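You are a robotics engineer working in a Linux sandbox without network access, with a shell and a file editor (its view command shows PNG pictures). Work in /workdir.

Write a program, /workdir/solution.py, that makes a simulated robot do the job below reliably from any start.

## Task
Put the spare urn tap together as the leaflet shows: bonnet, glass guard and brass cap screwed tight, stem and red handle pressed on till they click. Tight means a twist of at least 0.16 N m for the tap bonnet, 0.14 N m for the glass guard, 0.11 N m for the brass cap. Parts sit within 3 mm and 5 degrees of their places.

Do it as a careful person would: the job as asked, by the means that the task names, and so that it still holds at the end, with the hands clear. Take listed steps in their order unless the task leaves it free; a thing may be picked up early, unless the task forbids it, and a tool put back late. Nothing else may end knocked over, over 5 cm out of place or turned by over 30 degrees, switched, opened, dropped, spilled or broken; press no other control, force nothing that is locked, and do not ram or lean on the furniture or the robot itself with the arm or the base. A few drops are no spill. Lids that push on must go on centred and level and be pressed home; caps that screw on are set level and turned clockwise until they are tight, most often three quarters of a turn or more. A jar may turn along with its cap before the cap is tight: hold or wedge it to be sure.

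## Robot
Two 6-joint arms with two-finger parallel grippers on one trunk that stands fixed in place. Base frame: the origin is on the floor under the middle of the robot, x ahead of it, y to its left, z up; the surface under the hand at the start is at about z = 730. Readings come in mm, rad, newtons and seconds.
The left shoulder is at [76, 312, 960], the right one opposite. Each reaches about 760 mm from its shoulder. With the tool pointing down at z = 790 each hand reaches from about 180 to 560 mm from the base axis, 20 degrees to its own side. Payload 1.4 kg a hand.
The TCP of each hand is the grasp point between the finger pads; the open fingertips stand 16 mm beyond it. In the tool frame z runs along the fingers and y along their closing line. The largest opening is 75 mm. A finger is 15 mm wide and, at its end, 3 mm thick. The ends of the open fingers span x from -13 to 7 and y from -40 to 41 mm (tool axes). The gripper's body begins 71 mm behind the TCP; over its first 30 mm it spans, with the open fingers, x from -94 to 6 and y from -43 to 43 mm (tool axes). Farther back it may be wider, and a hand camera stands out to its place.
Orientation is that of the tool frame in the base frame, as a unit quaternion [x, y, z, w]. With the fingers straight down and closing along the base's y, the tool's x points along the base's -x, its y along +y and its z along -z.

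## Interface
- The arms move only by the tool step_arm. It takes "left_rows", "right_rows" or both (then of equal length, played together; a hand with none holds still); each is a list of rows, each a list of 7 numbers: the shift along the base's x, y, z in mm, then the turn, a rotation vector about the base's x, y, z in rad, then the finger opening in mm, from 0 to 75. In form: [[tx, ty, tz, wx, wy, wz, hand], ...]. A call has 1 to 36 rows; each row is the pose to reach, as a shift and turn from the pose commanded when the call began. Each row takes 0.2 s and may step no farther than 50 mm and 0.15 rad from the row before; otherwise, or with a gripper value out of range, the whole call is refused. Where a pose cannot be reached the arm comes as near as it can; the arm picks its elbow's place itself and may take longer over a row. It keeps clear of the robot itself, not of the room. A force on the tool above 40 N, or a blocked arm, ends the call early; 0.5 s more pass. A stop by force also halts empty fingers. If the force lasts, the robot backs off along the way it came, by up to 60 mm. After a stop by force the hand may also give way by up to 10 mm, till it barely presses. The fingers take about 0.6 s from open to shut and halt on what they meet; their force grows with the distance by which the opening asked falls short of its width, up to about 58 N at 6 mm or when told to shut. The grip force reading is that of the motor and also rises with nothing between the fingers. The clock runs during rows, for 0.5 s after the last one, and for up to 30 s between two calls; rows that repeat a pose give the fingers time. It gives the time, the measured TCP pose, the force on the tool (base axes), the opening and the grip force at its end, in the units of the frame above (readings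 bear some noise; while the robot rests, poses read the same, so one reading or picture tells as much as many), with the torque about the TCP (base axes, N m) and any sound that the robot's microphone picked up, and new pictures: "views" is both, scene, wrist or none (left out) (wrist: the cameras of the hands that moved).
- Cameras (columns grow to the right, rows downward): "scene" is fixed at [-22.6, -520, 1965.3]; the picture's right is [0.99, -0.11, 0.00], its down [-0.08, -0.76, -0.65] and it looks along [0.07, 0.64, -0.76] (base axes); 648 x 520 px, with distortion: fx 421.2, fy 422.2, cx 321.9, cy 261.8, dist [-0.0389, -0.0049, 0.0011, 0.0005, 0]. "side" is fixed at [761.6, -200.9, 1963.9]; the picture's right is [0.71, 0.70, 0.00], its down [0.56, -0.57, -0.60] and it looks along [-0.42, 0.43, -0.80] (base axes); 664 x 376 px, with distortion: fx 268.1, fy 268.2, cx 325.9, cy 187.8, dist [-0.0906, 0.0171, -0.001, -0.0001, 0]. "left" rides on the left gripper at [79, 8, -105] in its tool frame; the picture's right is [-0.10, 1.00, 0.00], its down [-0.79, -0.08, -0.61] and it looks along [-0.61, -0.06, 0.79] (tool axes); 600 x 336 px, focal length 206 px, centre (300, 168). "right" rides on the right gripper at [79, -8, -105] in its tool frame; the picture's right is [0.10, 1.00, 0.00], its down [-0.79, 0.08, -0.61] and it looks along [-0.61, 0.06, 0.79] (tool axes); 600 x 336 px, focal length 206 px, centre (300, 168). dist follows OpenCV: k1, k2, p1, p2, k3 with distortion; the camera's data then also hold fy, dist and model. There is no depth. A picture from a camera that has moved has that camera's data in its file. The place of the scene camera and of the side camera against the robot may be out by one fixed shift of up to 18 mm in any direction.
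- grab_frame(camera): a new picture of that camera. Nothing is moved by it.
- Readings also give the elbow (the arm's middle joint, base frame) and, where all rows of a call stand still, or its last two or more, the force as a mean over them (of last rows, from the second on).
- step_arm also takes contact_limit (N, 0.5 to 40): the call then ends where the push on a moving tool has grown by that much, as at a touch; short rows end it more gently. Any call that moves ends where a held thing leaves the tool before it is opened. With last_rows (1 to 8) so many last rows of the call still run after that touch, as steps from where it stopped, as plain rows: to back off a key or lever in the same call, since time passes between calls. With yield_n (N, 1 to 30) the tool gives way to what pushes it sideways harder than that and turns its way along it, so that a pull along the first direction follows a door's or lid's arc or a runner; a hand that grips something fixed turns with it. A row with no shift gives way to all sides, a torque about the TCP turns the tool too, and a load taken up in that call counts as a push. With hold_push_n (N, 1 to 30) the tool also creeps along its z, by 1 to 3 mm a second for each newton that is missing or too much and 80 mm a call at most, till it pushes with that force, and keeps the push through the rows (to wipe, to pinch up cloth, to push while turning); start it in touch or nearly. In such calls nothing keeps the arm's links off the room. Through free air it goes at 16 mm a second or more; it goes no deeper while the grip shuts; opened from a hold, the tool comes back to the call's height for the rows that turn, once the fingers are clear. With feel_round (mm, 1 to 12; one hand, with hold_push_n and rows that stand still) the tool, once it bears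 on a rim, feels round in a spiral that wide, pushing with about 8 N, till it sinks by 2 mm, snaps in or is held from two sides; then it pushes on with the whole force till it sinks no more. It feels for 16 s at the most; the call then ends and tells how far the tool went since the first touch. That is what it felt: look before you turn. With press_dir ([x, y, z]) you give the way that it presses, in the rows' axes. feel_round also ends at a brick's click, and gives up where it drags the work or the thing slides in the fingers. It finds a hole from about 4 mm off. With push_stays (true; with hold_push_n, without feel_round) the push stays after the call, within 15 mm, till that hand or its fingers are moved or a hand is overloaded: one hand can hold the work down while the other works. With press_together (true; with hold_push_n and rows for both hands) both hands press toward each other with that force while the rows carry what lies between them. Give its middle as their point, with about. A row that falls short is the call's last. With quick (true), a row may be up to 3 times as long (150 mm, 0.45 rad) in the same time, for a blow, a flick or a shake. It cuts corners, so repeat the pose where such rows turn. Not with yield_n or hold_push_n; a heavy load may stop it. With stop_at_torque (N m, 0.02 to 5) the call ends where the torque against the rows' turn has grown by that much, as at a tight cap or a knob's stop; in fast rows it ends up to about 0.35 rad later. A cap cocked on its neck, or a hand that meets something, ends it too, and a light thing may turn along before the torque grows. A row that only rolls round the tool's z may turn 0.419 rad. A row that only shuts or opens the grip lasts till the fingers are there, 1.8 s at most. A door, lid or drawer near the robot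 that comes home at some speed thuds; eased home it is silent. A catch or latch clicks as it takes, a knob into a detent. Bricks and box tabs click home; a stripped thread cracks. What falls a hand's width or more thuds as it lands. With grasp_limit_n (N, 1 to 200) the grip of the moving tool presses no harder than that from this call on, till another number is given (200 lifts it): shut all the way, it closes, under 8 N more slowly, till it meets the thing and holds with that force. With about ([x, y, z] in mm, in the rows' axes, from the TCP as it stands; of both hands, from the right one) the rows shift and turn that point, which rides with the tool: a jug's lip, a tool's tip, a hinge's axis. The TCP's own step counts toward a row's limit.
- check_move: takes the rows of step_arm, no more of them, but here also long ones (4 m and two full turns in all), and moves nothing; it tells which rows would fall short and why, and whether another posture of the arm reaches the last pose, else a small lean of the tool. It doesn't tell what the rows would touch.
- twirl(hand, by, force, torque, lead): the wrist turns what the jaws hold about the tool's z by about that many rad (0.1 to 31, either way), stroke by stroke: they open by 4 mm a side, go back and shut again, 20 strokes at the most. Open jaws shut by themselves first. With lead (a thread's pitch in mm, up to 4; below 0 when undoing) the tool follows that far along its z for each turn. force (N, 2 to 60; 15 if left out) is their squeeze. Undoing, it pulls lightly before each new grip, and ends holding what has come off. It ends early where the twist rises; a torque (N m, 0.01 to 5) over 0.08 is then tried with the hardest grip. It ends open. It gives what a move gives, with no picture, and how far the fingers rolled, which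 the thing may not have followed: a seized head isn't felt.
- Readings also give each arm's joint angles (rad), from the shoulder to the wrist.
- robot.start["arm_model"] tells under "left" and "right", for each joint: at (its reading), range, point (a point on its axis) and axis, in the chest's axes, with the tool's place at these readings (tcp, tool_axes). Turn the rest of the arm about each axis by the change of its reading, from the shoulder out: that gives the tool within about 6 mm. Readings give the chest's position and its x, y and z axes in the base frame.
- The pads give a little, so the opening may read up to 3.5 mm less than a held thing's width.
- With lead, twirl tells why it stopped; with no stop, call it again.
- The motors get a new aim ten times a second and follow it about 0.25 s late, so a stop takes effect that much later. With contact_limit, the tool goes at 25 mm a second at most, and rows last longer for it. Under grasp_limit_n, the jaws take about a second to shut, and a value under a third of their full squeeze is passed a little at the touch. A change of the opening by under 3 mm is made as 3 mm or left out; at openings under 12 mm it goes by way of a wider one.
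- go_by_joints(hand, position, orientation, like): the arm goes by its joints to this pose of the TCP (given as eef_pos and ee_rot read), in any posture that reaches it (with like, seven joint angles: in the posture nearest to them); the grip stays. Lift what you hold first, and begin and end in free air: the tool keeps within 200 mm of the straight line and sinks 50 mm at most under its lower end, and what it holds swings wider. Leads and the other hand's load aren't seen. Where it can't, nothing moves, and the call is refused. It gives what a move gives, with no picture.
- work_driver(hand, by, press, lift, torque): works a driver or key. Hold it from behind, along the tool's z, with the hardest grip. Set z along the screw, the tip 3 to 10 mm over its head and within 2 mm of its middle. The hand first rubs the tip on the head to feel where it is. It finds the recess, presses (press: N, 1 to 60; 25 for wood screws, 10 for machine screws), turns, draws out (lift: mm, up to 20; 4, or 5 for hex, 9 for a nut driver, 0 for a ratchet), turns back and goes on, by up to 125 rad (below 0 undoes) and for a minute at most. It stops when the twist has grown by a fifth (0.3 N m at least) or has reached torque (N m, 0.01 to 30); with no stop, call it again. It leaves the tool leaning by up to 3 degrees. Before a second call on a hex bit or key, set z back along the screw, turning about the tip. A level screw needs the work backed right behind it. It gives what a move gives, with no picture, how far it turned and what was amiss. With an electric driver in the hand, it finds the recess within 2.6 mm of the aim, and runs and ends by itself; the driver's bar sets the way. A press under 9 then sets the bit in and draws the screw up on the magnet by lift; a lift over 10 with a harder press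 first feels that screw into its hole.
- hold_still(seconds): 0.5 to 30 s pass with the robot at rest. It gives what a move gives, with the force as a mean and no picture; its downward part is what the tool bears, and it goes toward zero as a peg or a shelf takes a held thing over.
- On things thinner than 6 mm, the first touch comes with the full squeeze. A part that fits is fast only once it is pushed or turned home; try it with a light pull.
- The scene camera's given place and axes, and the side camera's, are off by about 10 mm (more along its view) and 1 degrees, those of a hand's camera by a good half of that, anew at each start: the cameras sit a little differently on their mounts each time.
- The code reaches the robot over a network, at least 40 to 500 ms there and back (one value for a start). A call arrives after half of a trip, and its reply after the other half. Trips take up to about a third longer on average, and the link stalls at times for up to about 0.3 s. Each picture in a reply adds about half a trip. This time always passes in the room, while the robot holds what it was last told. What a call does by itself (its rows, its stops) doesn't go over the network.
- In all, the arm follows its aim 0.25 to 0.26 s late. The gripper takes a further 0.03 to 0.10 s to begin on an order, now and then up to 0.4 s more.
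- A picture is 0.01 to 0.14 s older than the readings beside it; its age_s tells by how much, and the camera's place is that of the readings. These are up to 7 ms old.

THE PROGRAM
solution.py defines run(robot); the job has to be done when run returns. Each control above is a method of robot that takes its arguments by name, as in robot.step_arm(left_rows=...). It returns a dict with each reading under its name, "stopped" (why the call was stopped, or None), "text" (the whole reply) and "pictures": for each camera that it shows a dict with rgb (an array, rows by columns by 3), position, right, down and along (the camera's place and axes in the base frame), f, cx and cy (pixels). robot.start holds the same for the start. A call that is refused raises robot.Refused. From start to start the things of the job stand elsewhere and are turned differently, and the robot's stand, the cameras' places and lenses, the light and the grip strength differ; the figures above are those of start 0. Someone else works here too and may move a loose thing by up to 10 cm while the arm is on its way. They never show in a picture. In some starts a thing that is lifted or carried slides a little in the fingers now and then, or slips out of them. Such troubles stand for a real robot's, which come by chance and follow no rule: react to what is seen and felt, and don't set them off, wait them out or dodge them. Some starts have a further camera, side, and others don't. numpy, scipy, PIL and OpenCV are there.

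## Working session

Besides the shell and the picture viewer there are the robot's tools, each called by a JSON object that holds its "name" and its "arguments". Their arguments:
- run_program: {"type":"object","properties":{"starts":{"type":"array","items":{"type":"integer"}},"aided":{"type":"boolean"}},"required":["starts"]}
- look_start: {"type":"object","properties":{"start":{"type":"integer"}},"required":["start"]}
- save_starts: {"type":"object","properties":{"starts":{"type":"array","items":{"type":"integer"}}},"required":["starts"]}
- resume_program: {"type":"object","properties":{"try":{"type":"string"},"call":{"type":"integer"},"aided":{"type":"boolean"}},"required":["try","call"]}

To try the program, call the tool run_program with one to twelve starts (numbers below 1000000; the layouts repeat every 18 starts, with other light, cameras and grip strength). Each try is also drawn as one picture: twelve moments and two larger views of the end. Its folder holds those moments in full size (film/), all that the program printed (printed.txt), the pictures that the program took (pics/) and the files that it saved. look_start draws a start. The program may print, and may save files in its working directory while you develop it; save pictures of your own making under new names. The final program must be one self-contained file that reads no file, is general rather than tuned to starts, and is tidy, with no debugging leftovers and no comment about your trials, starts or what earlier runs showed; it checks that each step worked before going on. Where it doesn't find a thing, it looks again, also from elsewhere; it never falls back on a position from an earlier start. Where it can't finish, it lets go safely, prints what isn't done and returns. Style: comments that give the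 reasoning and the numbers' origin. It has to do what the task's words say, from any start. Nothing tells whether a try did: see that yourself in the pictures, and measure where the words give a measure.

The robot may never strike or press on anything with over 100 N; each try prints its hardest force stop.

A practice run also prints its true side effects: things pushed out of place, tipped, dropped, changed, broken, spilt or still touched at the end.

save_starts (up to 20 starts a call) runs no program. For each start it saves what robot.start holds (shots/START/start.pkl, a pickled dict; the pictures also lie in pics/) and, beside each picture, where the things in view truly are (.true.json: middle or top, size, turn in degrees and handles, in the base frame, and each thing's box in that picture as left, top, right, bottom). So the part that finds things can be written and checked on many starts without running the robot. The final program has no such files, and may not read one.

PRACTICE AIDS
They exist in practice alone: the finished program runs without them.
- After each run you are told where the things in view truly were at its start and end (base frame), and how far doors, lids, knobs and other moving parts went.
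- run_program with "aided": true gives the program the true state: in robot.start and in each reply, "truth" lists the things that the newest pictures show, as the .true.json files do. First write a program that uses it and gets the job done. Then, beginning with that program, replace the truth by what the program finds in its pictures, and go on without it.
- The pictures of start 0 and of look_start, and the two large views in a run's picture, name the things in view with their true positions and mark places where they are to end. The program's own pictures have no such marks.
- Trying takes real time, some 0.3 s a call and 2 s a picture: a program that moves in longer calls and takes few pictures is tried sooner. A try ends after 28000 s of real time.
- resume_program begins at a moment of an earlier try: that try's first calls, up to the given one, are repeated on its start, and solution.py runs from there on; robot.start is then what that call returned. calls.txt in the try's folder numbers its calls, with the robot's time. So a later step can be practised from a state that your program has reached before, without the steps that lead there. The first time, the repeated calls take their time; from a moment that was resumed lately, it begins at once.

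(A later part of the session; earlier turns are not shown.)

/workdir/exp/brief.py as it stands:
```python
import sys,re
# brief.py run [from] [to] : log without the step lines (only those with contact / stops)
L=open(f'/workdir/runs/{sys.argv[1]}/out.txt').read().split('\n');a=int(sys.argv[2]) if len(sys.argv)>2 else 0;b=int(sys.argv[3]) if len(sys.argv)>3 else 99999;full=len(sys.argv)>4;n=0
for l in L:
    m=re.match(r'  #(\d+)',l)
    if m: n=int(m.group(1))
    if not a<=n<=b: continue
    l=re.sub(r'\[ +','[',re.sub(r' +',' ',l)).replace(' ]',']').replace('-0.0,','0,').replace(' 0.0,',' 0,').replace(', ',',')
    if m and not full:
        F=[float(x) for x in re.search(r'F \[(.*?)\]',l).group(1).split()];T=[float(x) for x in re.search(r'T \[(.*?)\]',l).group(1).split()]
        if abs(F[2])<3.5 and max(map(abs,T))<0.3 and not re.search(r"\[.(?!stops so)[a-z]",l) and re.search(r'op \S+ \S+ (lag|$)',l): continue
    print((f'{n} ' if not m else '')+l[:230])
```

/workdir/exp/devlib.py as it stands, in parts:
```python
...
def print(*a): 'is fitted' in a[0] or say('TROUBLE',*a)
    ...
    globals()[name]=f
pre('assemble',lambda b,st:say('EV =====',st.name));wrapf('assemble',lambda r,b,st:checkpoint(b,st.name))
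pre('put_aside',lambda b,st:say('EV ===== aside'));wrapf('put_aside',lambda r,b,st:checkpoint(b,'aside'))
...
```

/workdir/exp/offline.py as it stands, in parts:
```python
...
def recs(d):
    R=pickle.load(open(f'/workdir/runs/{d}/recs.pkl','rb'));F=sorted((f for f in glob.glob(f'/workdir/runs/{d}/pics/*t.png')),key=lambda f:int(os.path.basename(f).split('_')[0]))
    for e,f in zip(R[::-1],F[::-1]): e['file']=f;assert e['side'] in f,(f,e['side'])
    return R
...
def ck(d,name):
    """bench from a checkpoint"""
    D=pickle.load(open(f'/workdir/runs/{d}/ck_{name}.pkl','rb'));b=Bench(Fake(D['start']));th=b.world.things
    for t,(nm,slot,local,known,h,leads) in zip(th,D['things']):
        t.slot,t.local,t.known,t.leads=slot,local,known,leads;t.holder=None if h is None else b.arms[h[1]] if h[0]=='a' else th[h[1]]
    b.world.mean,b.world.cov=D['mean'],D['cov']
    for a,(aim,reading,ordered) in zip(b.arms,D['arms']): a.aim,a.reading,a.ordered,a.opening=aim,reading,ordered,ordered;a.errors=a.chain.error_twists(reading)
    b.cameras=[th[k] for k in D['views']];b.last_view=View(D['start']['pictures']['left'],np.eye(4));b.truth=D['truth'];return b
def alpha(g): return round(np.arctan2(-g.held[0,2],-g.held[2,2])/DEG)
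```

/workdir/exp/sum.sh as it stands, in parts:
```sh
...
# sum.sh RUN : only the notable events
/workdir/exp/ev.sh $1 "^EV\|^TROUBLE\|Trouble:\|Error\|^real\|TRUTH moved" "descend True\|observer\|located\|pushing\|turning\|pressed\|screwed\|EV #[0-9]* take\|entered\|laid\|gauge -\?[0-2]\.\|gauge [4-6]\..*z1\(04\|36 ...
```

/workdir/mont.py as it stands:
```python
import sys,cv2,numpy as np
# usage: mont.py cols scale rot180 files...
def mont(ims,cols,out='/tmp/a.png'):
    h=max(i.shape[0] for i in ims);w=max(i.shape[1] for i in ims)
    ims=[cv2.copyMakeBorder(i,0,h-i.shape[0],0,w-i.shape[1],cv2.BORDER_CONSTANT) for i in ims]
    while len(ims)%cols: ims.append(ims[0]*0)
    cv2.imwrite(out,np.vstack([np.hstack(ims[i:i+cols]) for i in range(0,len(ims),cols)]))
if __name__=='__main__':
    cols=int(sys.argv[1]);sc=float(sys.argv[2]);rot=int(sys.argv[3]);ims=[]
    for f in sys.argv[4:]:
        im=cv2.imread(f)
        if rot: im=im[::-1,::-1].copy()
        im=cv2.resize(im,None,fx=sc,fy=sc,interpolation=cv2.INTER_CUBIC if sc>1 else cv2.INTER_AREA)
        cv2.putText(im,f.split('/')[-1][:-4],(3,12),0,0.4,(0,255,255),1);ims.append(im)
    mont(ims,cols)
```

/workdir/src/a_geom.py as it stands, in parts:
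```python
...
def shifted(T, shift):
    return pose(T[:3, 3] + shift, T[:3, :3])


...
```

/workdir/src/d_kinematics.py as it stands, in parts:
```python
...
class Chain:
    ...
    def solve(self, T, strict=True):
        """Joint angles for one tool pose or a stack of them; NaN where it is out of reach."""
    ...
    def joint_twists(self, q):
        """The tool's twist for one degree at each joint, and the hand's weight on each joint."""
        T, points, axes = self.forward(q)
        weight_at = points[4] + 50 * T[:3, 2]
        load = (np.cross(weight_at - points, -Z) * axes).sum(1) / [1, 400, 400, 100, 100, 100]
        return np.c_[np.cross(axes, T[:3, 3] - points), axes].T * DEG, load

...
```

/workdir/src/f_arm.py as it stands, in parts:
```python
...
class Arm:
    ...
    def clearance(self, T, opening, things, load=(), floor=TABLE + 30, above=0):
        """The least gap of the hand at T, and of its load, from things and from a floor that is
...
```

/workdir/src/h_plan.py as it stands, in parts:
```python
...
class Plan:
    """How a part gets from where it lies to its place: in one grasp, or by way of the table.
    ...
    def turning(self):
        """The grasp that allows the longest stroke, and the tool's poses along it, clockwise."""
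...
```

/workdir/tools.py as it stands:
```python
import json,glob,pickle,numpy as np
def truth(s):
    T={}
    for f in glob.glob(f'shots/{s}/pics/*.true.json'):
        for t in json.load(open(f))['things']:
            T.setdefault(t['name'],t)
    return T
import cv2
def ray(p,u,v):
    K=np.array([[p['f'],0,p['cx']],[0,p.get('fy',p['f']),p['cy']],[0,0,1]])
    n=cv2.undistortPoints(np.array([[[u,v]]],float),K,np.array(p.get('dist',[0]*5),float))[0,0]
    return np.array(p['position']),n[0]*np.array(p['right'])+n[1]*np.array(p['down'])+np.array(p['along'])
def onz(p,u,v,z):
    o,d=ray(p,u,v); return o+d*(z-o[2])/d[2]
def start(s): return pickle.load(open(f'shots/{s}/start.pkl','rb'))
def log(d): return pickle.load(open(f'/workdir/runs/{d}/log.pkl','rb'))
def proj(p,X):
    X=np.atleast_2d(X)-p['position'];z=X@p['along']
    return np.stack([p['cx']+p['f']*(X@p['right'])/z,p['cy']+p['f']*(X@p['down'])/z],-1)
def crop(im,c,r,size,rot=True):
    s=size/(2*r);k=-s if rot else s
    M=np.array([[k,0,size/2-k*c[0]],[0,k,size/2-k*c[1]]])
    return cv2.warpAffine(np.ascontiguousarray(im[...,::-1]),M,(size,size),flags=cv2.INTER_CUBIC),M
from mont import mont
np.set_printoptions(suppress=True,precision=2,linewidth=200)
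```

```bash
cd /workdir; cat exp/offline.py; cat dev.py | head -40; ls runs/022_start14 | grep -v "^v0\|^v1" | head -40
```

```text
exec(open('/workdir/dev.py').read())
NAMES={'seat':'silicone seat','stem':'tap stem','spring':'tap spring','bonnet':'tap bonnet','handle':'red tap handle','bush':'rubber bush','tube':'sight glass tube','guard':'glass guard','cap':'brass cap','stand':'tap service stand'}
class Fake:
    def __init__(s,st): s.start=st
def load(d,name='views.pkl'):
    D=pickle.load(open(f'/workdir/runs/{d}/{name}','rb'));b=Bench(Fake(start(0)))
    b.stand.put(D['stand'],spread(.1,.01))
    for t,T in zip(b.boards,D['boards']): t.put(T,spread(.1,.01))
    vs=[];cache={}
    for e in D['views']:
        v=View(e['pic'],e['T']);v.camera=Thing(b.world,'view',None) if len(vs)<20 else type('C',(),{})()
        if len(vs)<20: v.camera.put(e['T'],spread(.4,.1))
        else: v.camera.T=e['T']
        v.hands=[]
        for so,T in e['hands']:
            k=(len(so),so[0][1].tobytes())
            if k not in cache: cache[k]=Shape(so)
            v.hands.append((cache[k],T))
        v.truth,v.side,v.n,v.tag=e['truth'],e['side'],e['n'],e['tag'];v.arm=0;b.stage(v);vs.append(v)
    return b,vs
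def offset(b,tr):
    t=tr[NAMES['stand']];return carry(b.stand.T,[0,3,46])-t['centre']
S7=[1,2,3,5,6,8,10,11,13,14,15,16]
cv2.setNumThreads(0)
def recs(d):
    R=pickle.load(open(f'/workdir/runs/{d}/recs.pkl','rb'));F=sorted((f for f in glob.glob(f'/workdir/runs/{d}/pics/*t.png')),key=lambda f:int(os.path.basename(f).split('_')[0]))
    for e,f in zip(R[::-1],F[::-1]): e['file']=f;assert e['side'] in f,(f,e['side'])
    return R
def scene(d,rs):
    """bench and views for some records of a run (things as of the last one)"""
    b=Bench(Fake(start(0)));vs=[]
    for k,t in enumerate([*b.boards,b.stand,*b.parts.values()]):
        e=rs[-1]['things'].get(t.name+str(k)*(t.name=='board'))
        if e: t.put(e[0],spread(.1,.01))
    for e in rs:
        v=View({**e['pic'],'rgb':cv2.imread(e['file'])[...,::-1]},e['T']);v.camera=Thing(b.world,'view',None);v.camera.put(e['T'],spread(.3,.07))
        v.hands=[(gripper(e['hands'][0][0]),e['hands'][0][1]),(bulk(e['hands'][1][0]),e['hands'][1][1])];v.truth,v.side,v.n,v.tag=e['truth'],e['side'],e['n'],e['tag'];v.arm=0;vs.append(b.stage(v))
    return b,vs
def ck(d,name):
    """bench from a checkpoint"""
    D=pickle.load(open(f'/workdir/runs/{d}/ck_{name}.pkl','rb'));b=Bench(Fake(D['start']));th=b.world.things
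    for t,(nm,slot,local,known,h,leads) in zip(th,D['things']):
        t.slot,t.local,t.known,t.leads=slot,local,known,leads;t.holder=None if h is None else b.arms[h[1]] if h[0]=='a' else th[h[1]]
    b.world.mean,b.world.cov=D['mean'],D['cov']
    for a,(aim,reading,ordered) in zip(b.arms,D['arms']): a.aim,a.reading,a.ordered,a.opening=aim,reading,ordered,ordered;a.errors=a.chain.error_twists(reading)
    b.cameras=[th[k] for k in D['views']];b.last_view=View(D['start']['pictures']['left'],np.eye(4));b.truth=D['truth'];return b
def alpha(g): return round(np.arctan2(-g.held[0,2],-g.held[2,2])/DEG)
# loads the src modules into one namespace for offline work
import glob,sys,os
sys.path.insert(0,'/workdir')
from tools import *
for _f in sorted(glob.glob('/workdir/src/[a-y]_*.py')): exec(compile(open(_f).read(),_f,'exec'))
def draw(view,items,c=None,r=None,size=400,gam=0.7):
    im=np.clip(255*(np.maximum(view.image,0)/1.35)**gam,0,255).astype('uint8')
    if c is None:
        s=size/600;M=np.array([[-s,0,599*s],[0,-s,335*s]]);o=cv2.warpAffine(im[...,::-1].copy(),M,(size,int(336*s)),flags=cv2.INTER_CUBIC)
    else:
        d=(c-view.T[:3,3])@view.T[:3,2];o,M=crop(im,view.project(c),r*view.f/d,size)
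    for shape,T in items:
        e=Edges(shape,T,view,500)
        for uv,ou in zip(e.uv,e.outer):
            x,y=np.round(M@[uv[0],uv[1],1]).astype(int)
            if 0<=x<o.shape[1] and 0<=y<o.shape[0]: o[y:y+1+(size>=380),x:x+1+(size>=380)]=(0,255,0) if ou else (255,0,255)
    return o
def tool_of(r,h): return pose(r[h+'_eef_pos'],Rotation.from_quat(r[h+'_ee_rot']).as_matrix())
def cam_of(c): return pose(c['position'],Rotation.from_matrix(np.array([c['right'],c['down'],c['along']]).T).as_matrix())
def mount_of(r,h): return inv(tool_of(r,h))@cam_of(r['pictures'][h])
def learn(build,th,sig,groups,reaches=(5,3,3,2,2,1.5,1.5,1.5),quiet=False):
    """build(th,arg)->solids ; groups: dicts views=[(view,arg)],prior,doubt,T"""
    keys=[k for k in th if sig.get(k,sig.get('*',0))>0];th0=dict(th);S=np.array([sig.get(k,sig.get('*',0)) for k in keys]);n=len(keys)
    for reach in reaches:
        cache={};A=np.diag(1/S**2);b=np.array([th0[k]-th[k] for k in keys])/S**2;back=[]
        for G in groups:
            K=np.linalg.inv(G['doubt']@G['doubt'].T+1e-9*np.eye(6));H=np.zeros((6+n,6+n));g=np.zeros(6+n);sup=[]
            for view,arg in G['views']:
                if arg not in cache:
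                    so=build(th,arg);sh=Shape(so)
                    D=np.stack([(np.vstack([c for _,c in build({**th,k:th[k]+0.01},arg)])-sh.corners)/0.01 for k in keys],-1)
                    idx=norm(sh.ends[:,:,None]-sh.corners,axis=3).argmin(2);cache[arg]=sh,D,idx
                sh,D,idx=cache[arg];e=Edges(sh,G['T'],view,400,creases=reach<=3 and G.get('creases',True))
                if len(e.uv)<6: continue
                off,st=e.measure(reach);J=e.slopes(G['T'][:3,3]);P=carry(inv(G['T']),e.points)
                d=sh.ends[:,1]-sh.ends[:,0];t=np.clip(((P[:,None]-sh.ends[:,0])*d).sum(2)/(d*d).sum(1),0,1)
                k=norm(sh.ends[:,0]+t[...,None]*d-P[:,None],axis=2).argmin(1);t=t[np.arange(len(k)),k][:,None,None]
                Js=np.einsum('ni,nik->nk',J[:,:3]@G['T'][:3,:3],D[idx[k,0]]*(1-t)+D[idx[k,1]]*t)
                q=(e.uv-view.centre)/view.f
                for nm,col in (('bias',e.outer*1.),('df',(q*e.normals).sum(1)),('k1',view.f*(q*q).sum(1)*(q*e.normals).sum(1))):
calls.txt
ck_aside.pkl
ck_bonnet.pkl
ck_bonnet_on.pkl
ck_bush.pkl
ck_bush_on.pkl
ck_cap.pkl
ck_cap_on.pkl
ck_guard.pkl
ck_guard_on.pkl
ck_handle.pkl
ck_handle_on.pkl
ck_seat.pkl
ck_seat_on.pkl
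ck_spring.pkl
ck_spring_on.pkl
ck_stem.pkl
ck_stem_on.pkl
ck_survey.pkl
ck_tube.pkl
ck_tube_on.pkl
film
film.png
out.txt
pics
printed.txt
recs.pkl
solution.py
```

```bash
cd /workdir; export OMP_NUM_THREADS=1; cat > exp/t_turn.py <<'E'
exec(open('/workdir/exp/offline.py').read())
np.set_printoptions(suppress=True,precision=1,linewidth=200)
import time
for d in sys.argv[1:]:
  for nm in ('bonnet','guard','cap'):
    try: b=ck(d,nm+'_on')
    except Exception: continue
    st=next(s for s in STEPS if s.name==nm);t0=time.time();pl=Plan(b,st);g,tools=pl.turning()
    gaps=[]
    for T in tools:
        T=shifted(T,-4*Z)
        gg=[(g.arm.clearance(T,g.opening,[t],floor=0),t.name) for t in pl.things if t.holder is b.stand or t is b.stand]
        gaps.append(min(gg))
    print(d,nm,g.arm.side[0],alpha(g),g.held[:3,3],len(tools),[(round(a),n[:3]) for a,n in gaps],round(time.time()-t0,1))
E
python3 exp/t_turn.py 022_start14 022_start6 022_start13 021_start0 021_start1 021_start4
```

```text
022_start14 bonnet l 38 [-5.8  0.   2.4] 12 [(8, 'sta'), (8, 'sta'), (8, 'sta'), (8, 'sta'), (8, 'sta'), (8, 'sta'), (8, 'sta'), (8, 'sta'), (8, 'sta'), (8, 'sta'), (8, 'sta'), (8, 'sta')] 3.1
022_start14 guard r 45 [12.6  0.  22.1] 12 [(10, 'tub'), (10, 'tub'), (10, 'tub'), (10, 'tub'), (10, 'tub'), (10, 'tub'), (10, 'tub'), (10, 'tub'), (9, 'han'), (3, 'han'), (4, 'han'), (5, 'han')] 5.3
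022_start14 cap r 52 [0.9 0.  9.8] 12 [(5, 'gua'), (5, 'gua'), (5, 'gua'), (5, 'gua'), (5, 'gua'), (5, 'gua'), (5, 'gua'), (5, 'gua'), (6, 'gua'), (6, 'gua'), (6, 'gua'), (7, 'gua')] 2.1
022_start6 bonnet r 38 [-5.8  0.   2.4] 12 [(8, 'sta'), (8, 'sta'), (8, 'sta'), (8, 'sta'), (8, 'sta'), (8, 'sta'), (8, 'sta'), (8, 'sta'), (8, 'sta'), (8, 'sta'), (8, 'sta'), (8, 'sta')] 2.8
022_start6 guard r 45 [12.6  0.  22.1] 12 [(10, 'tub'), (10, 'tub'), (10, 'tub'), (9, 'han'), (3, 'han'), (4, 'han'), (6, 'han'), (8, 'han'), (10, 'han'), (10, 'han'), (10, 'han'), (8, 'han')] 6.0
022_start6 cap r 52 [0.9 0.  9.8] 12 [(7, 'gua'), (7, 'gua'), (7, 'gua'), (7, 'gua'), (7, 'gua'), (7, 'gua'), (7, 'gua'), (7, 'gua'), (7, 'gua'), (7, 'gua'), (7, 'gua'), (7, 'gua')] 1.6
022_start13 bonnet l 30 [-5.   0.   1.9] 12 [(8, 'sta'), (8, 'sta'), (8, 'sta'), (8, 'sta'), (8, 'sta'), (8, 'sta'), (8, 'sta'), (8, 'sta'), (8, 'sta'), (8, 'sta'), (8, 'sta'), (8, 'sta')] 3.0
022_start13 guard r 45 [ 2.   0.  11.5] 12 [(10, 'tub'), (10, 'tub'), (10, 'tub'), (10, 'tub'), (10, 'tub'), (10, 'tub'), (10, 'tub'), (10, 'tub'), (10, 'tub'), (10, 'tub'), (10, 'tub'), (7, 'han')] 4.6
022_start13 cap l 45 [ 0.6  0.  10.1] 12 [(7, 'gua'), (7, 'gua'), (7, 'gua'), (7, 'gua'), (7, 'gua'), (7, 'gua'), (7, 'gua'), (7, 'gua'), (7, 'gua'), (7, 'gua'), (7, 'gua'), (7, 'gua')] 1.3
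021_start0 bonnet r 38 [-5.8  0.   2.4] 12 [(8, 'sta'), (8, 'sta'), (8, 'sta'), (8, 'sta'), (8, 'sta'), (8, 'sta'), (8, 'sta'), (8, 'sta'), (8, 'sta'), (8, 'sta'), (8, 'sta'), (8, 'sta')] 2.8
021_start0 guard l 45 [ 2.   0.  11.5] 12 [(10, 'tub'), (10, 'tub'), (10, 'tub'), (10, 'tub'), (10, 'tub'), (10, 'tub'), (10, 'tub'), (10, 'tub'), (10, 'tub'), (10, 'tub'), (10, 'tub'), (10, 'tub')] 3.4
021_start0 cap l 45 [ 0.6  0.  10.1] 12 [(7, 'gua'), (7, 'gua'), (7, 'gua'), (7, 'gua'), (7, 'gua'), (7, 'gua'), (7, 'gua'), (7, 'gua'), (7, 'gua'), (7, 'gua'), (7, 'gua'), (7, 'gua')] 1.4
021_start1 bonnet l 52 [-7.1  0.   3.7] 12 [(8, 'sta'), (8, 'sta'), (8, 'sta'), (8, 'sta'), (8, 'sta'), (8, 'sta'), (8, 'sta'), (8, 'sta'), (8, 'sta'), (8, 'sta'), (8, 'sta'), (8, 'sta')] 3.0
021_start1 guard l 45 [ 2.   0.  11.5] 12 [(10, 'tub'), (10, 'tub'), (10, 'tub'), (10, 'tub'), (10, 'tub'), (10, 'tub'), (10, 'tub'), (10, 'tub'), (10, 'tub'), (10, 'tub'), (10, 'tub'), (10, 'tub')] 3.7
021_start1 cap l 52 [0.9 0.  9.8] 12 [(7, 'gua'), (7, 'gua'), (7, 'gua'), (7, 'gua'), (7, 'gua'), (7, 'gua'), (7, 'gua'), (7, 'gua'), (7, 'gua'), (7, 'gua'), (7, 'gua'), (7, 'gua')] 1.3
021_start4 bonnet r 52 [-7.1  0.   3.7] 12 [(8, 'sta'), (8, 'sta'), (8, 'sta'), (8, 'sta'), (8, 'sta'), (8, 'sta'), (8, 'sta'), (8, 'sta'), (8, 'sta'), (8, 'sta'), (8, 'sta'), (8, 'sta')] 2.5
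021_start4 guard r 45 [ 2.   0.  11.5] 12 [(10, 'tub'), (10, 'tub'), (10, 'tub'), (10, 'tub'), (10, 'tub'), (10, 'tub'), (10, 'tub'), (10, 'tub'), (10, 'tub'), (10, 'tub'), (10, 'tub'), (8, 'han')] 3.5
021_start4 cap r 52 [0.9 0.  9.8] 12 [(7, 'gua'), (7, 'gua'), (7, 'gua'), (7, 'gua'), (7, 'gua'), (7, 'gua'), (7, 'gua'), (7, 'gua'), (7, 'gua'), (7, 'gua'), (7, 'gua'), (7, 'gua')] 1.3
```

```bash
cd /workdir; ls exp; for d in runs/021_start* runs/022_start*; do echo $d $(grep -a "EV" $d/out.txt | sed -n '/===== bush/,/===== guard/p' | grep -a "descend\|entered\|=====\|gauge" | sed 's/EV #[0-9]* //; s/descend //; s/until[0-9.]* //; s/EV ===== //; s/False/-/; s/True/+/; s/ yaw[-0-9]*//; s/gate/g/' | tr '\n' '|'); done | cut -c1-700
```

```text
all.py
brief.py
cams_all.py
devlib.py
e1.py
e10.py
e11.py
e12.py
e2.py
e3.py
e4.py
e5.py
e6.py
e7.py
e8.py
e9.py
errmodel.py
ev.sh
learn2.py
learn_board.py
learn_fingers.py
learn_parts.py
learn_stand.py
lib0.py
offline.py
pairs.py
sum.sh
survey0.py
t_close.py
t_detect.py
t_gauge.py
t_hole.py
t_id.py
t_lag.py
t_lag2.py
t_plan.py
t_show.py
t_sup.py
t_turn.py
runs/021_start0 bush|+ h92.5 g98.2 F2.6|entered h93.8 true(0,-0,z94 tilt1)|gauge -0.6 true(0,-0,z91 tilt0)|tube|- h138.7 g142.5 F9.1|+ h132.5 g142.5 F1.2|entered h132.4 true(-1,-0,z132 tilt0)|gauge -1.2 true(-1,-0,z132 tilt0)|guard|
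runs/021_start1 bush|+ h92.9 g98.2 F-0.1|entered h93.1 true(2,-1,z94 tilt1)|gauge -0.4 true(1,-0,z91 tilt0)|tube|+ h131.9 g142.5 F1.7|entered h132.3 true(-0,-1,z133 tilt0)|gauge -1.1 true(-0,-1,z132 tilt0)|guard|
runs/021_start2
runs/021_start4 bush|+ h92.2 g98.2 F2.4|entered h92.8 true(1,-0,z93 tilt1)|gauge -0.5 true(1,-0,z91 tilt0)|tube|- h137.8 g142.6 F7.0|+ h131.4 g142.7 F-1.0|entered h132.1 true(-0,-0,z133 tilt0)|gauge 1.1 true(-0,-0,z132 tilt0)|guard|
runs/022_start13 bush|+ h94.0 g98.2 F2.3|entered h94.1 true(-1,0,z95 tilt1)|gauge 0.2 true(-1,0,z91 tilt0)|tube|- h139.3 g142.3 F6.2|+ h131.6 g142.2 F0.6|entered h132.2 true(-1,0,z132 tilt1)|gauge 0.3 true(-0,1,z132 tilt0)|guard|
runs/022_start14 bush|+ h91.8 g98.2 F1.1|entered h92.2 true(-0,-0,z93 tilt0)|gauge -0.2 true(-0,-0,z91 tilt0)|tube|+ h131.7 g142.6 F1.3|entered h131.9 true(1,-0,z132 tilt0)|gauge -0.6 true(0,0,z132 tilt0)|guard|
runs/022_start15 bush|- h95.9 g98.2 F6.6|- h95.7 g98.2 F6.1|- h96.3 g98.2 F6.5|- h94.3 g98.2 F6.8|- h95.8 g98.2 F6.2|- h94.3 g98.2 F6.9|- h95.7 g98.2 F8.2|+ h94.2 g98.2 F5.7|entered h95.1 true(0,-1,z96 tilt6)|gauge -0.9 true(-0,-0,z91 tilt0)|tube|- h136.3 g142.6 F10.9|entered h140.5 true(-5,3,z142 tilt1)|gauge 3.3 true(64,-30,z22 tilt90)|gauge 3.4 true(64,-30,z22 tilt90)|gauge 2.3 true(64,-30,z22 tilt90)|guard|
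runs/022_start2
runs/022_start6 bush|+ h94.8 g98.2 F2.2|entered h94.3 true(1,1,z95 tilt1)|gauge -0.9 true(0,-0,z91 tilt0)|tube|+ h132.0 g142.6 F-0.3|entered h132.3 true(-0,1,z133 tilt0)|gauge 2.0 true(-0,1,z132 tilt0)|guard|
runs/022_start7
```

```bash
cd /workdir; grep -a "EV\|TROUBLE\|sight . seat" runs/022_start7/out.txt | sed 's/  */ /g; s/\[ /[/g' | cut -c1-140 | head -50
```

```text
EV ===== seat
 sight l seat sup0.79 seen1.00 moved [0.2 0. -0.9 2.3 0. -0. ] err [0.3 0.4 -2.5] tilt91:90 z11
 sight l seat sup0.67 seen1.00 moved [-0.1 0. 0.8 -0.6 0.5 -0.2] err [-0.2 0.5 -1.7] tilt90:90 z11
EV #52 located [567. 150. 739.] [-0.2 0.5 -1.7] tilt90:90 z11
EV #52 take l a-90 [-10. 0. 11.] w21 cost8.6
 sight l seat sup0.52 seen1.00 moved [0.1 0.2 0.4 0.4 0. 0.3] err [0.1 0.8 -1.4] tilt90:90 z11
 sight l seat sup0.52 seen1.00 moved [0.1 -0. 0.3 0.5 -0.2 0.6] err [0.2 0.9 -1. ] tilt91:90 z11
 sight l seat sup0.22 seen0.97 moved [0.1 -0.1 0.1 -0.1 -0. -0.3] err [0.3 0.8 -1. ] tilt91:90 z11
 sight l seat sup0.35 seen0.38 moved [-0. 0.7 0.5 0.1 -0. 0. ] err [0. 0.9 -0.1] tilt91:90 z43
 sight l seat sup0.68 seen0.41 moved [0. -0.1 0.1 -0.1 -0. 0. ] err [0.3 -0.1 0.8] tilt90:90 z32
EV #83 laid
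 sight r seat sup0.37 seen1.00 moved [-0.3 1.5 -1.4 -2.8 -2.3 6.7] err [-3.7 2.2 1.7] tilt80:90 z11
 sight r seat sup0.63 seen1.00 moved [0. -1.4 0.7 -3.6 -1.7 -0.9] err [-3.5 0.2 2.4] tilt84:90 z11
 sight r seat sup0.40 seen1.00 moved [-0.1 0.2 -0.3 -0.5 0.1 1.7] err [-3.5 0.8 1.4] tilt94:90 z11
 sight r seat sup0.60 seen1.00 moved [0. -0.6 0.3 0.9 1. 1.2] err [-3.5 -0. 1.7] tilt93:90 z11
 sight l seat sup0.43 seen1.00 moved [0.3 0.1 -0.4 0.1 -0.2 0. ] err [-2.7 0.3 1.2] tilt93:90 z11
EV #92 located [299. 1. 743.] [-2.7 0.3 1.2] tilt93:90 z11
EV #92 take r a68 [7. 0. 11.] w21 cost3.9
 sight r seat sup0.05 seen1.00 BAD moved [0. 0. 0. 0. 0. 0.] err [-2.7 0.3 1.2] tilt93:90 z11
TROUBLE Setback: the seat is not where it was.
 sight l seat sup0.54 seen1.00 moved [-0.5 1.2 0.2 0.2 0.8 1.2] err [-1.4 0.3 -0.3] tilt92:90 z11
 sight l seat sup0.64 seen1.00 moved [0.2 -0.7 0.3 0.6 -0.2 -0.7] err [-1.1 -0.6 0.1] tilt91:90 z11
EV #104 located [300. -0. 741.] [-1.1 -0.6 0.1] tilt91:90 z11
EV #104 take r a75 [7. 0. 10.] w21 cost4.0
 sight r seat sup0.12 seen1.00 BAD moved [0. 0. 0. 0. 0. 0.] err [-1.1 -0.6 0.1] tilt91:90 z11
TROUBLE Setback: the seat is not where it was.
 sight r seat sup0.44 seen1.00 moved [-0.6 1.3 -0.2 -1.8 -0.5 -1.7] err [-3.3 0.9 0.8] tilt88:90 z11
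 sight r seat sup0.48 seen1.00 moved [0.5 -0.9 -0. -0.4 0.4 0.2] err [-2.7 -0.2 0.8] tilt88:90 z11
 sight r seat sup0.43 seen1.00 moved [-0.4 0.2 -0.1 1.2 0.8 3.1] err [-2.7 -0.1 0.6] tilt92:90 z11
 sight r seat sup0.47 seen1.00 moved [0.2 -0.2 0.1 0.7 0.9 -0.1] err [-2.5 -0.3 0.7] tilt91:90 z11
 sight l seat sup0.41 seen1.00 moved [0.5 0.2 -0.2 -0.3 0.1 -0. ] err [-1.9 0. 0.4] tilt92:90 z11
EV #116 located [300. 0. 742.] [-1.9 0. 0.4] tilt92:90 z11
EV #116 take r a68 [7. 0. 11.] w21 cost3.9
 sight r seat sup0.05 seen1.00 BAD moved [0. 0. 0. 0. 0. 0.] err [-1.9 0. 0.4] tilt92:90 z11
TROUBLE Setback: the seat is not where it was.
 sight l seat sup0.56 seen1.00 moved [0.1 -0.3 -0.3 -0. -1. -0.6] err [-1.1 -0.6 -0.8] tilt92:90 z11
 sight l seat sup0.68 seen1.00 moved [0.1 0.2 0.2 1.3 -0.1 0.2] err [-1.1 -0.4 -0.6] tilt91:90 z11
EV #127 located [300. -0. 741.] [-1.1 -0.4 -0.6] tilt91:90 z11
EV #127 take r a75 [7. 0. 10.] w21 cost4.0
 sight r seat sup0.11 seen1.00 BAD moved [0. 0. 0. 0. 0. 0.] err [-1.1 -0.4 -0.6] tilt91:90 z11
TROUBLE Setback: the seat is not where it was.
 sight r seat sup0.39 seen1.00 moved [0. 0.4 -0. 2.8 0.6 -0.4] err [-1.6 -0.4 0.4] tilt91:90 z11
 sight r seat sup0.63 seen1.00 moved [-0. -0.1 -0.3 1.1 -0.9 0.4] err [-1.6 -0.4 0.1] tilt91:90 z11
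EV #136 located [300. -0. 741.] [-1.6 -0.4 0.1] tilt91:90 z11
EV #136 take r a75 [7. 0. 10.] w21 cost4.0
 sight r seat sup0.14 seen1.00 BAD moved [0. 0. 0. 0. 0. 0.] err [-1.6 -0.4 0.1] tilt91:90 z11
TROUBLE Setback: the seat is not where it was.
 sight r seat sup0.44 seen1.00 moved [-0.1 -0.1 0.3 -0.9 0. -0.8] err [-2.1 -0.5 -0.1] tilt91:90 z11
 sight r seat sup0.62 seen1.00 moved [0. 0.1 -0.3 -0.3 0.2 0.5] err [-2. -0.4 -0.3] tilt91:90 z11
EV #144 located [300. -0. 741.] [-2. -0.4 -0.3] tilt91:90 z11
```

```bash
cd /workdir; ls runs/022_start7/v*seat* | sed -n 9,30p | xargs -n1 basename | tr '\n' ' '; python3 mont.py 5 1 0 $(ls runs/022_start7/v*seat* | sed -n 9,18p)
```

```text
v0086r_seat0.40.jpg v0089r_seat0.60.jpg v0089r_seat0.63.jpg v0092l_seat0.43.jpg v0096r_seat0.05.jpg v0102l_seat0.54.jpg v0104l_seat0.64.jpg v0108r_seat0.12.jpg v0111r_seat0.43.jpg v0111r_seat0.44.jpg v0113r_seat0.47.jpg v0113r_seat0.48.jpg v0116l_seat0.41.jpg v0120r_seat0.05.jpg v0125l_seat0.56.jpg v0127l_seat0.68.jpg v0131r_seat0.11.jpg v0134r_seat0.39.jpg v0136r_seat0.63.jpg v0138r_seat0.14.jpg v0141r_seat0.44.jpg v0144r_seat0.62.jpg 
```

View /tmp/a.png

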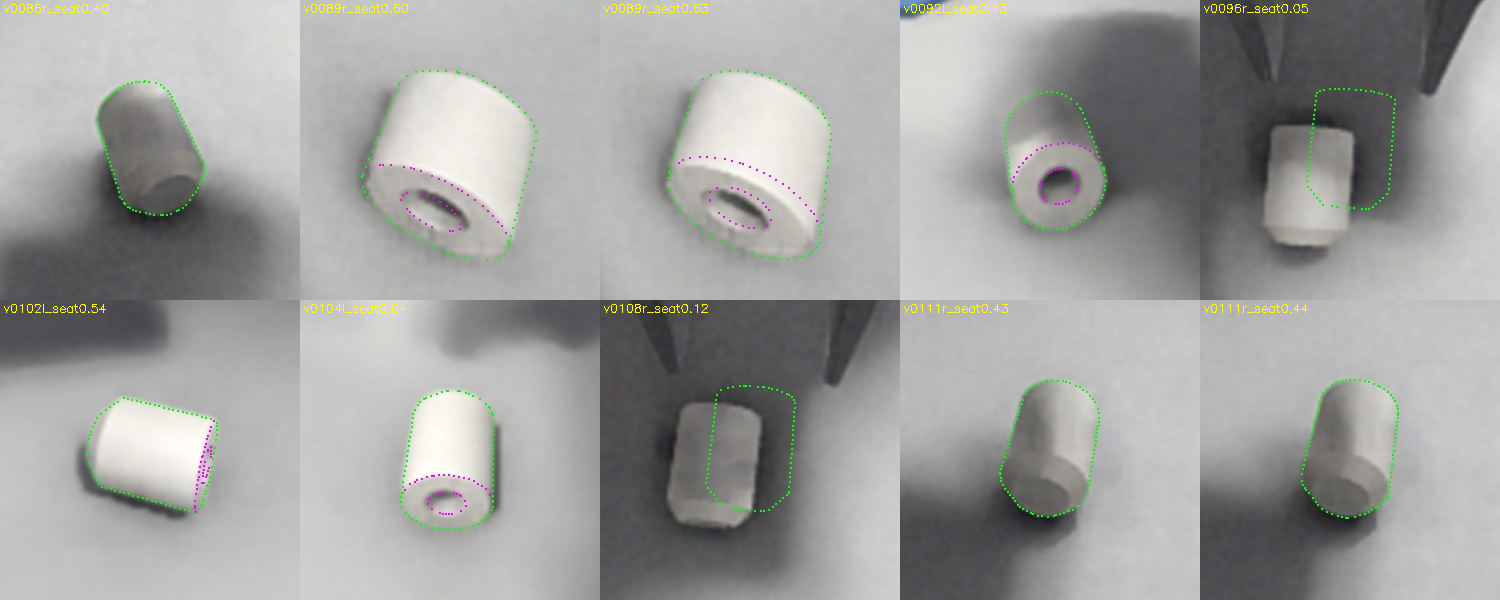

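```bash
cd /workdir; python3 exp/brief.py 022_start7 83 97 full | cut -c1-200; export OMP_NUM_THREADS=1; cat > /tmp/t.py <<'E'
exec(open('/workdir/exp/offline.py').read())
np.set_printoptions(suppress=True,precision=2,linewidth=200)
R=recs('022_start7')
b0=ck('022_start7','survey');arm=b0.arms[1]
for e in R:
    if 84<=e['n']<=112 and e['side']=='right':
        T=e['T']@e['hands'][0][1]
        q=arm.chain.solve(T);print(e['n'],T[:3,3],q,arm.chain.joint_twists(q)[1],os.path.basename(e['file']))
print(b0.world.mean[arm.model]);print(np.sqrt(np.diag(b0.world.cov)[arm.model]))
E
python3 /tmp/t.py
```

```text
 #83 t144 step l (6,[-0.9,0.1,51.3,0,0,0,28.5]) p [291.9 12.2 798.3] F [-0.4 1.5 -1.6] T [-0.02 -0.02 0.03] op 28.5 0.0 lag [0.3 0.9 -2.4 0. 0.1 0.]
83 EV #83 laid
 #84 t148 step l (15,[-24.5,366.2,128.1,0,0,1.0,28.5]) p [267.2 377.6 927.4] F [2.3 -0.7 -0.2] T [0.05 -0.05 0.02] op 28.5 0.0 lag [0.1 0.1 -1.3 0.2 -0.2 0.4]
 #85 t152 step r (17,[7.6,405.9,-117.8,0.3,-0.3,1.7,0.0]) p [276. 21.3 809.5] F [-1. -0.2 1.2] T [-0.04 -0.04 -0.02] op 0.0 43.6 lag [2.3 -0.2 -0. 0.5 -0.3 -0.1]
 #87 t157 step r (18,[70.1,90.8,-0.7,-0.1,0.4,-2.0,0.0]) p [346.2 113.3 810.] F [-4.1 -4.7 0.7] T [0.02 0.04 0.03] op 0.0 43.5 lag [2.4 0.9 1.1 0.2 -0.5 0.6]
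 #88 t158 step r (2,[6.7,4.2,-1.0,0,0,-0.1,0.0]) p [352. 116.7 809.9] F [-2.9 -6.3 0.1] T [0.03 0.01 0.03] op 0.0 43.4 lag [1.4 0.1 2.1 -0.3 -0.6 0.4]
88  sight r seat sup0.37 seen1.00 moved [-0.3 1.5 -1.4 -2.8 -2.3 6.7] err [-3.7 2.2 1.7] tilt80:90 z11
88  sight r seat sup0.63 seen1.00 moved [0. -1.4 0.7 -3.6 -1.7 -0.9] err [-3.5 0.2 2.4] tilt84:90 z11
 #90 t164 step r (19,[-81.8,-500.9,119.4,-0.1,0.1,0.4,0.0]) p [271.8 -384.5 926.9] F [-0.4 0. -1.2] T [-0.03 0.06 -0.02] op 0.0 43.2 lag [3.1 -0.2 -0.3 -0.2 -0.5 -0.]
 #91 t168 step l (15,[22.0,-379.4,-126.7,-0.5,-0.7,-1.1,28.5]) p [287.6 -0.1 801.7] F [-0.1 -0.3 0.6] T [0.05 0. -0.03] op 28.5 0.0 lag [-1.5 1.8 -0.3 0.1 0.2 0.]
91  sight r seat sup0.40 seen1.00 moved [-0.1 0.2 -0.3 -0.5 0.1 1.7] err [-3.5 0.8 1.4] tilt94:90 z11
91  sight r seat sup0.60 seen1.00 moved [0. -0.6 0.3 0.9 1. 1.2] err [-3.5 -0. 1.7] tilt93:90 z11
91  sight l seat sup0.43 seen1.00 moved [0.3 0.1 -0.4 0.1 -0.2 0.] err [-2.7 0.3 1.2] tilt93:90 z11
91 EV #92 located [299. 1. 743.] [-2.7 0.3 1.2] tilt93:90 z11
91 EV #92 take r a68 [7. 0. 11.] w21 cost3.9
 #93 t178 step l (15,[-21.9,379.1,125.7,0.5,0.7,1.1,28.5]) p [267.4 375.5 926.9] F [0.1 -0.1 -1.2] T [0.02 -0.02 0.06] op 28.5 0.1 lag [0.2 -1.7 -0.8 -0.1 0. 0.5]
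 #94 t183 step r (18,[20.8,404.1,-125.9,-0.4,0.2,1.9,28.9]) p [291.6 20.8 803.3] F [-3.5 -4.9 1.9] T [0.06 0.05 0.] op 29.1 0.1 lag [2.1 1. 2. 1.1 0.2 -0.1]
 #95 t184 step r (2,[-22.2,23.0,-11.6,0,0,0.1,28.9]) p [269.2 43.6 791.] F [-1.1 -3.6 0.6] T [0.03 0.01 -0.04] op 29.1 0.1 lag [1.8 0.9 1.3 1.2 0.6 -0.1]
95  sight r seat sup0.05 seen1.00 BAD moved [0. 0. 0. 0. 0. 0.] err [-2.7 0.3 1.2] tilt93:90 z11
 #97 t185 step r (1,[0,0,0,0,0,0,28.9]) p [269.2 43.6 790.9] F [-1.6 -3.5 0.7] T [0.05 0.01 -0.02] op 29.1 0.0 lag [1.8 0.9 1.2 1.2 0.6 -0.1]
97 TROUBLE Setback: the seat is not where it was.
86 [293.6    4.17 802.43] [ 0.89  0.5   1.93  0.46  0.25 -0.76] [ 0.    0.91  0.59  0.31 -0.12  0.  ] 104_right.png
89 [365.91  99.05 804.63] [ 0.89  1.07  0.88  1.13 -0.18  1.29] [0.   1.22 0.64 0.07 0.09 0.  ] 108_right.png
96 [291.03  18.98 798.86] [ 1.16  1.    1.22  1.2  -0.32 -0.88] [ 0.    1.05  0.49 -0.34  0.15 -0.  ] 117_right.png
108 [296.16  12.03 798.41] [ 1.11  0.84  1.44  1.   -0.23 -0.98] [ 0.    1.01  0.52 -0.18  0.11  0.  ] 132_right.png
111 [291.49  -1.76 803.24] [ 0.86  0.54  1.86  0.66  0.36 -1.32] [ 0.    0.89  0.55  0.11 -0.17  0.  ] 135_right.png
[ 0.04  0.43  0.51  1.2  -1.1  -0.47  0.16  0.51  0.92  1.8   0.07 -0.12 -0.52 -0.16 -0.54 -0.52 -0.98 -1.34 -2.08  1.52 -1.63  0.27  0.25 -0.07  0.94 -1.1   0.24 -0.02 -0.2  -0.16 -0.4  -1.08  0.45
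  1.52  0.17  0.07 -0.08 -0.21 -0.99 -0.51 -0.11  0.26]
[0.99 1.   0.99 0.81 0.59 0.66 1.   0.92 0.94 0.38 0.76 0.81 0.54 0.95 0.91 0.98 0.14 0.79 0.67 0.85 0.84 0.97 1.   0.98 0.86 0.81 0.46 0.97 0.99 0.99 0.89 0.91 0.94 0.87 0.87 0.97 1.   0.99 0.74
 0.37 0.55 0.69]
```

```bash
cd /workdir; grep -a "EV\|TROUBLE\|sight . bush\|sight . tube\|TRUTH" runs/022_start15/out.txt | sed -n '/===== bush/,/===== guard/p' | sed 's/  */ /g; s/\[ /[/g; s/moved \[[^]]*\] //' | cut -c1-110 | sed -n 8,75p
```

```text
 sight r bush sup0.84 seen0.72 err [-0.4 -2.6 -1. ] tilt1:0 z15
 sight r bush sup0.30 seen0.64 err [-0.6 -1.9 -0.9] tilt1:1 z45
 sight r bush sup0.37 seen0.65 err [1.6 0.8 -0.7] tilt0:0 z118
EV #595 observer 229 r a37 [1. -0. 18.] w16
 sight l bush sup0.56 seen0.57 err [0.6 0.1 -0. ] tilt2:1 z107
 sight r bush sup0.28 seen0.62 err [0.6 -0.4 -0.6] tilt2:1 z107
 sight l bush sup0.53 seen0.59 err [0.3 -1.3 -0.4] tilt0:1 z102
 sight r bush sup0.30 seen0.62 err [-0.1 -0.5 -0.3] tilt1:1 z102
EV #613 descend False h95.9 gate98.2 until93.7 F6.6
 sight l bush sup0.73 seen0.50 err [-0.5 0.6 -0.4] tilt1:3 z98
 sight r bush sup0.47 seen0.33 err [-0.2 -0.1 -0.6] tilt1:3 z98
 sight l bush sup0.53 seen0.58 err [-0.1 -0.4 -0.6] tilt0:2 z102
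 sight r bush sup0.32 seen0.61 err [0.1 -0.7 -0.5] tilt0:2 z102
EV #632 descend False h95.7 gate98.2 until93.7 F6.1
 sight l bush sup0.60 seen0.53 err [-0.6 -0.2 -0.3] tilt0:3 z98
 sight r bush sup0.56 seen0.32 err [-0.4 -0.7 -0.5] tilt0:3 z98
 sight l bush sup0.50 seen0.39 err [-0.1 -0.6 0. ] tilt0:2 z100
 sight r bush sup0.39 seen0.65 err [-0.2 -0.4 0. ] tilt0:2 z100
EV #656 descend False h96.3 gate98.2 until93.7 F6.5
 sight l bush sup0.65 seen0.49 err [-0.4 -0.1 -0.7] tilt0:4 z98
 sight r bush sup0.53 seen0.30 err [-0.3 -0.2 -0.5] tilt1:4 z98
 sight l bush sup0.44 seen0.56 err [1.6 -0.1 0.4] tilt1:3 z102
 sight r bush sup0.36 seen0.63 err [1.3 -0. 0. ] tilt1:3 z102
EV #678 descend False h94.3 gate98.2 until93.7 F6.8
 sight l bush sup0.63 seen0.28 err [0.1 -0. -0.7] tilt1:4 z97
 sight r bush sup0.65 seen0.30 err [0.4 -0.1 -0.3] tilt1:4 z97
 sight l bush sup0.49 seen0.57 err [0.3 -0.1 0.1] tilt0:4 z103
 sight r bush sup0.32 seen0.64 err [0.4 -0.3 0. ] tilt0:4 z103
EV #696 descend False h95.8 gate98.2 until93.7 F6.2
 sight l bush sup0.51 seen0.53 err [-0.5 0.2 -0.9] tilt1:5 z98
 sight r bush sup0.60 seen0.29 err [-0.3 -0.2 -0.9] tilt1:5 z98
 sight l bush sup0.54 seen0.54 err [0.9 -0.4 -0.3] tilt0:4 z102
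 sight r bush sup0.34 seen0.62 err [0.7 -0.1 -0.4] tilt0:4 z102
EV #719 descend False h94.3 gate98.2 until93.7 F6.9
 sight l bush sup0.58 seen0.21 err [-0.1 -1.1 -1.1] tilt0:7 z97
 sight r bush sup0.55 seen0.27 err [-0.1 -0.8 -0.5] tilt0:7 z97
 sight l bush sup0.53 seen0.53 err [0.4 -1.3 0.3] tilt0:6 z101
 sight r bush sup0.36 seen0.62 err [0.2 -1.1 0.2] tilt0:6 z101
EV #739 descend False h95.7 gate98.2 until93.7 F8.2
 sight l bush sup0.65 seen0.51 err [-0.3 -0.4 0.3] tilt1:7 z98
 sight r bush sup0.41 seen0.29 err [-0.1 -0.8 0. ] tilt1:7 z98
 sight l bush sup0.53 seen0.54 err [0.1 0.1 -0.8] tilt0:6 z103
 sight r bush sup0.32 seen0.60 err [0.2 -0. -0.8] tilt0:6 z103
EV #759 descend True h94.2 gate98.2 until93.7 F5.7
 sight l bush sup0.56 seen0.16 err [-0.2 -0.3 -0.9] tilt1:6 z96
 sight r bush sup0.60 seen0.22 err [-0.1 -0.5 -0.9] tilt1:6 z96
EV #763 entered h95.1 true(0,-1,z96 yaw-73 tilt6)
 TRUTH moved rubber bush [553.0, -87.0, 826.0] [554.0, -86.0, 821.0] tilt 0
 sight r bush sup0.82 seen0.49 err [0.4 -0.4 -0.9] tilt0:0 z91
EV #766 gauge -0.9 true(-0,-0,z91 yaw-73 tilt0)
EV ===== tube
 sight r tube sup0.46 seen0.75 err [-1.9 -1. -0.6] tilt1:0 z53
 sight r tube sup0.52 seen0.74 err [-1.5 -1.1 -1.1] tilt1:0 z53
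EV #772 located [471. -343. 783.] [-1.5 -1.1 -1.1] tilt1:0 z53
EV #772 take r a30 [6. 0. 21.] w12 cost1.1
 sight r tube sup0.57 seen0.71 err [-1.5 -1.3 -0.9] tilt1:0 z53
 sight r tube sup0.59 seen0.61 err [-1.5 -1.9 -0.7] tilt1:0 z53
 sight r tube sup0.64 seen0.75 err [-1.5 -1.8 -0.6] tilt1:0 z53
 sight r tube sup0.54 seen0.62 err [-0.8 -0.8 0.1] tilt0:1 z83
 sight r tube sup0.72 seen0.62 err [0.6 -0.8 -1. ] tilt0:1 z167
EV #795 observer 223 r a30 [7. -0. 21.] w13
 sight l bush sup0.77 seen0.50 err [0.3 -0.3 -0.2] tilt0:0 z91
 sight l tube sup0.61 seen0.57 err [0.4 -2.1 -0.4] tilt2:2 z153
 sight r bush sup0.73 seen0.28 err [0.4 -0.4 -0.2] tilt0:0 z91
 sight r tube sup0.59 seen0.61 err [0.3 -1.3 -0.4] tilt2:2 z153
 sight l bush sup0.74 seen0.33 err [0.3 -0.4 -0.2] tilt0:0 z91
 sight l tube sup0.65 seen0.58 err [0.7 -0.9 -0.5] tilt0:0 z146
 sight r bush sup0.77 seen0.28 err [0.3 -0.3 -0.2] tilt0:0 z91
```

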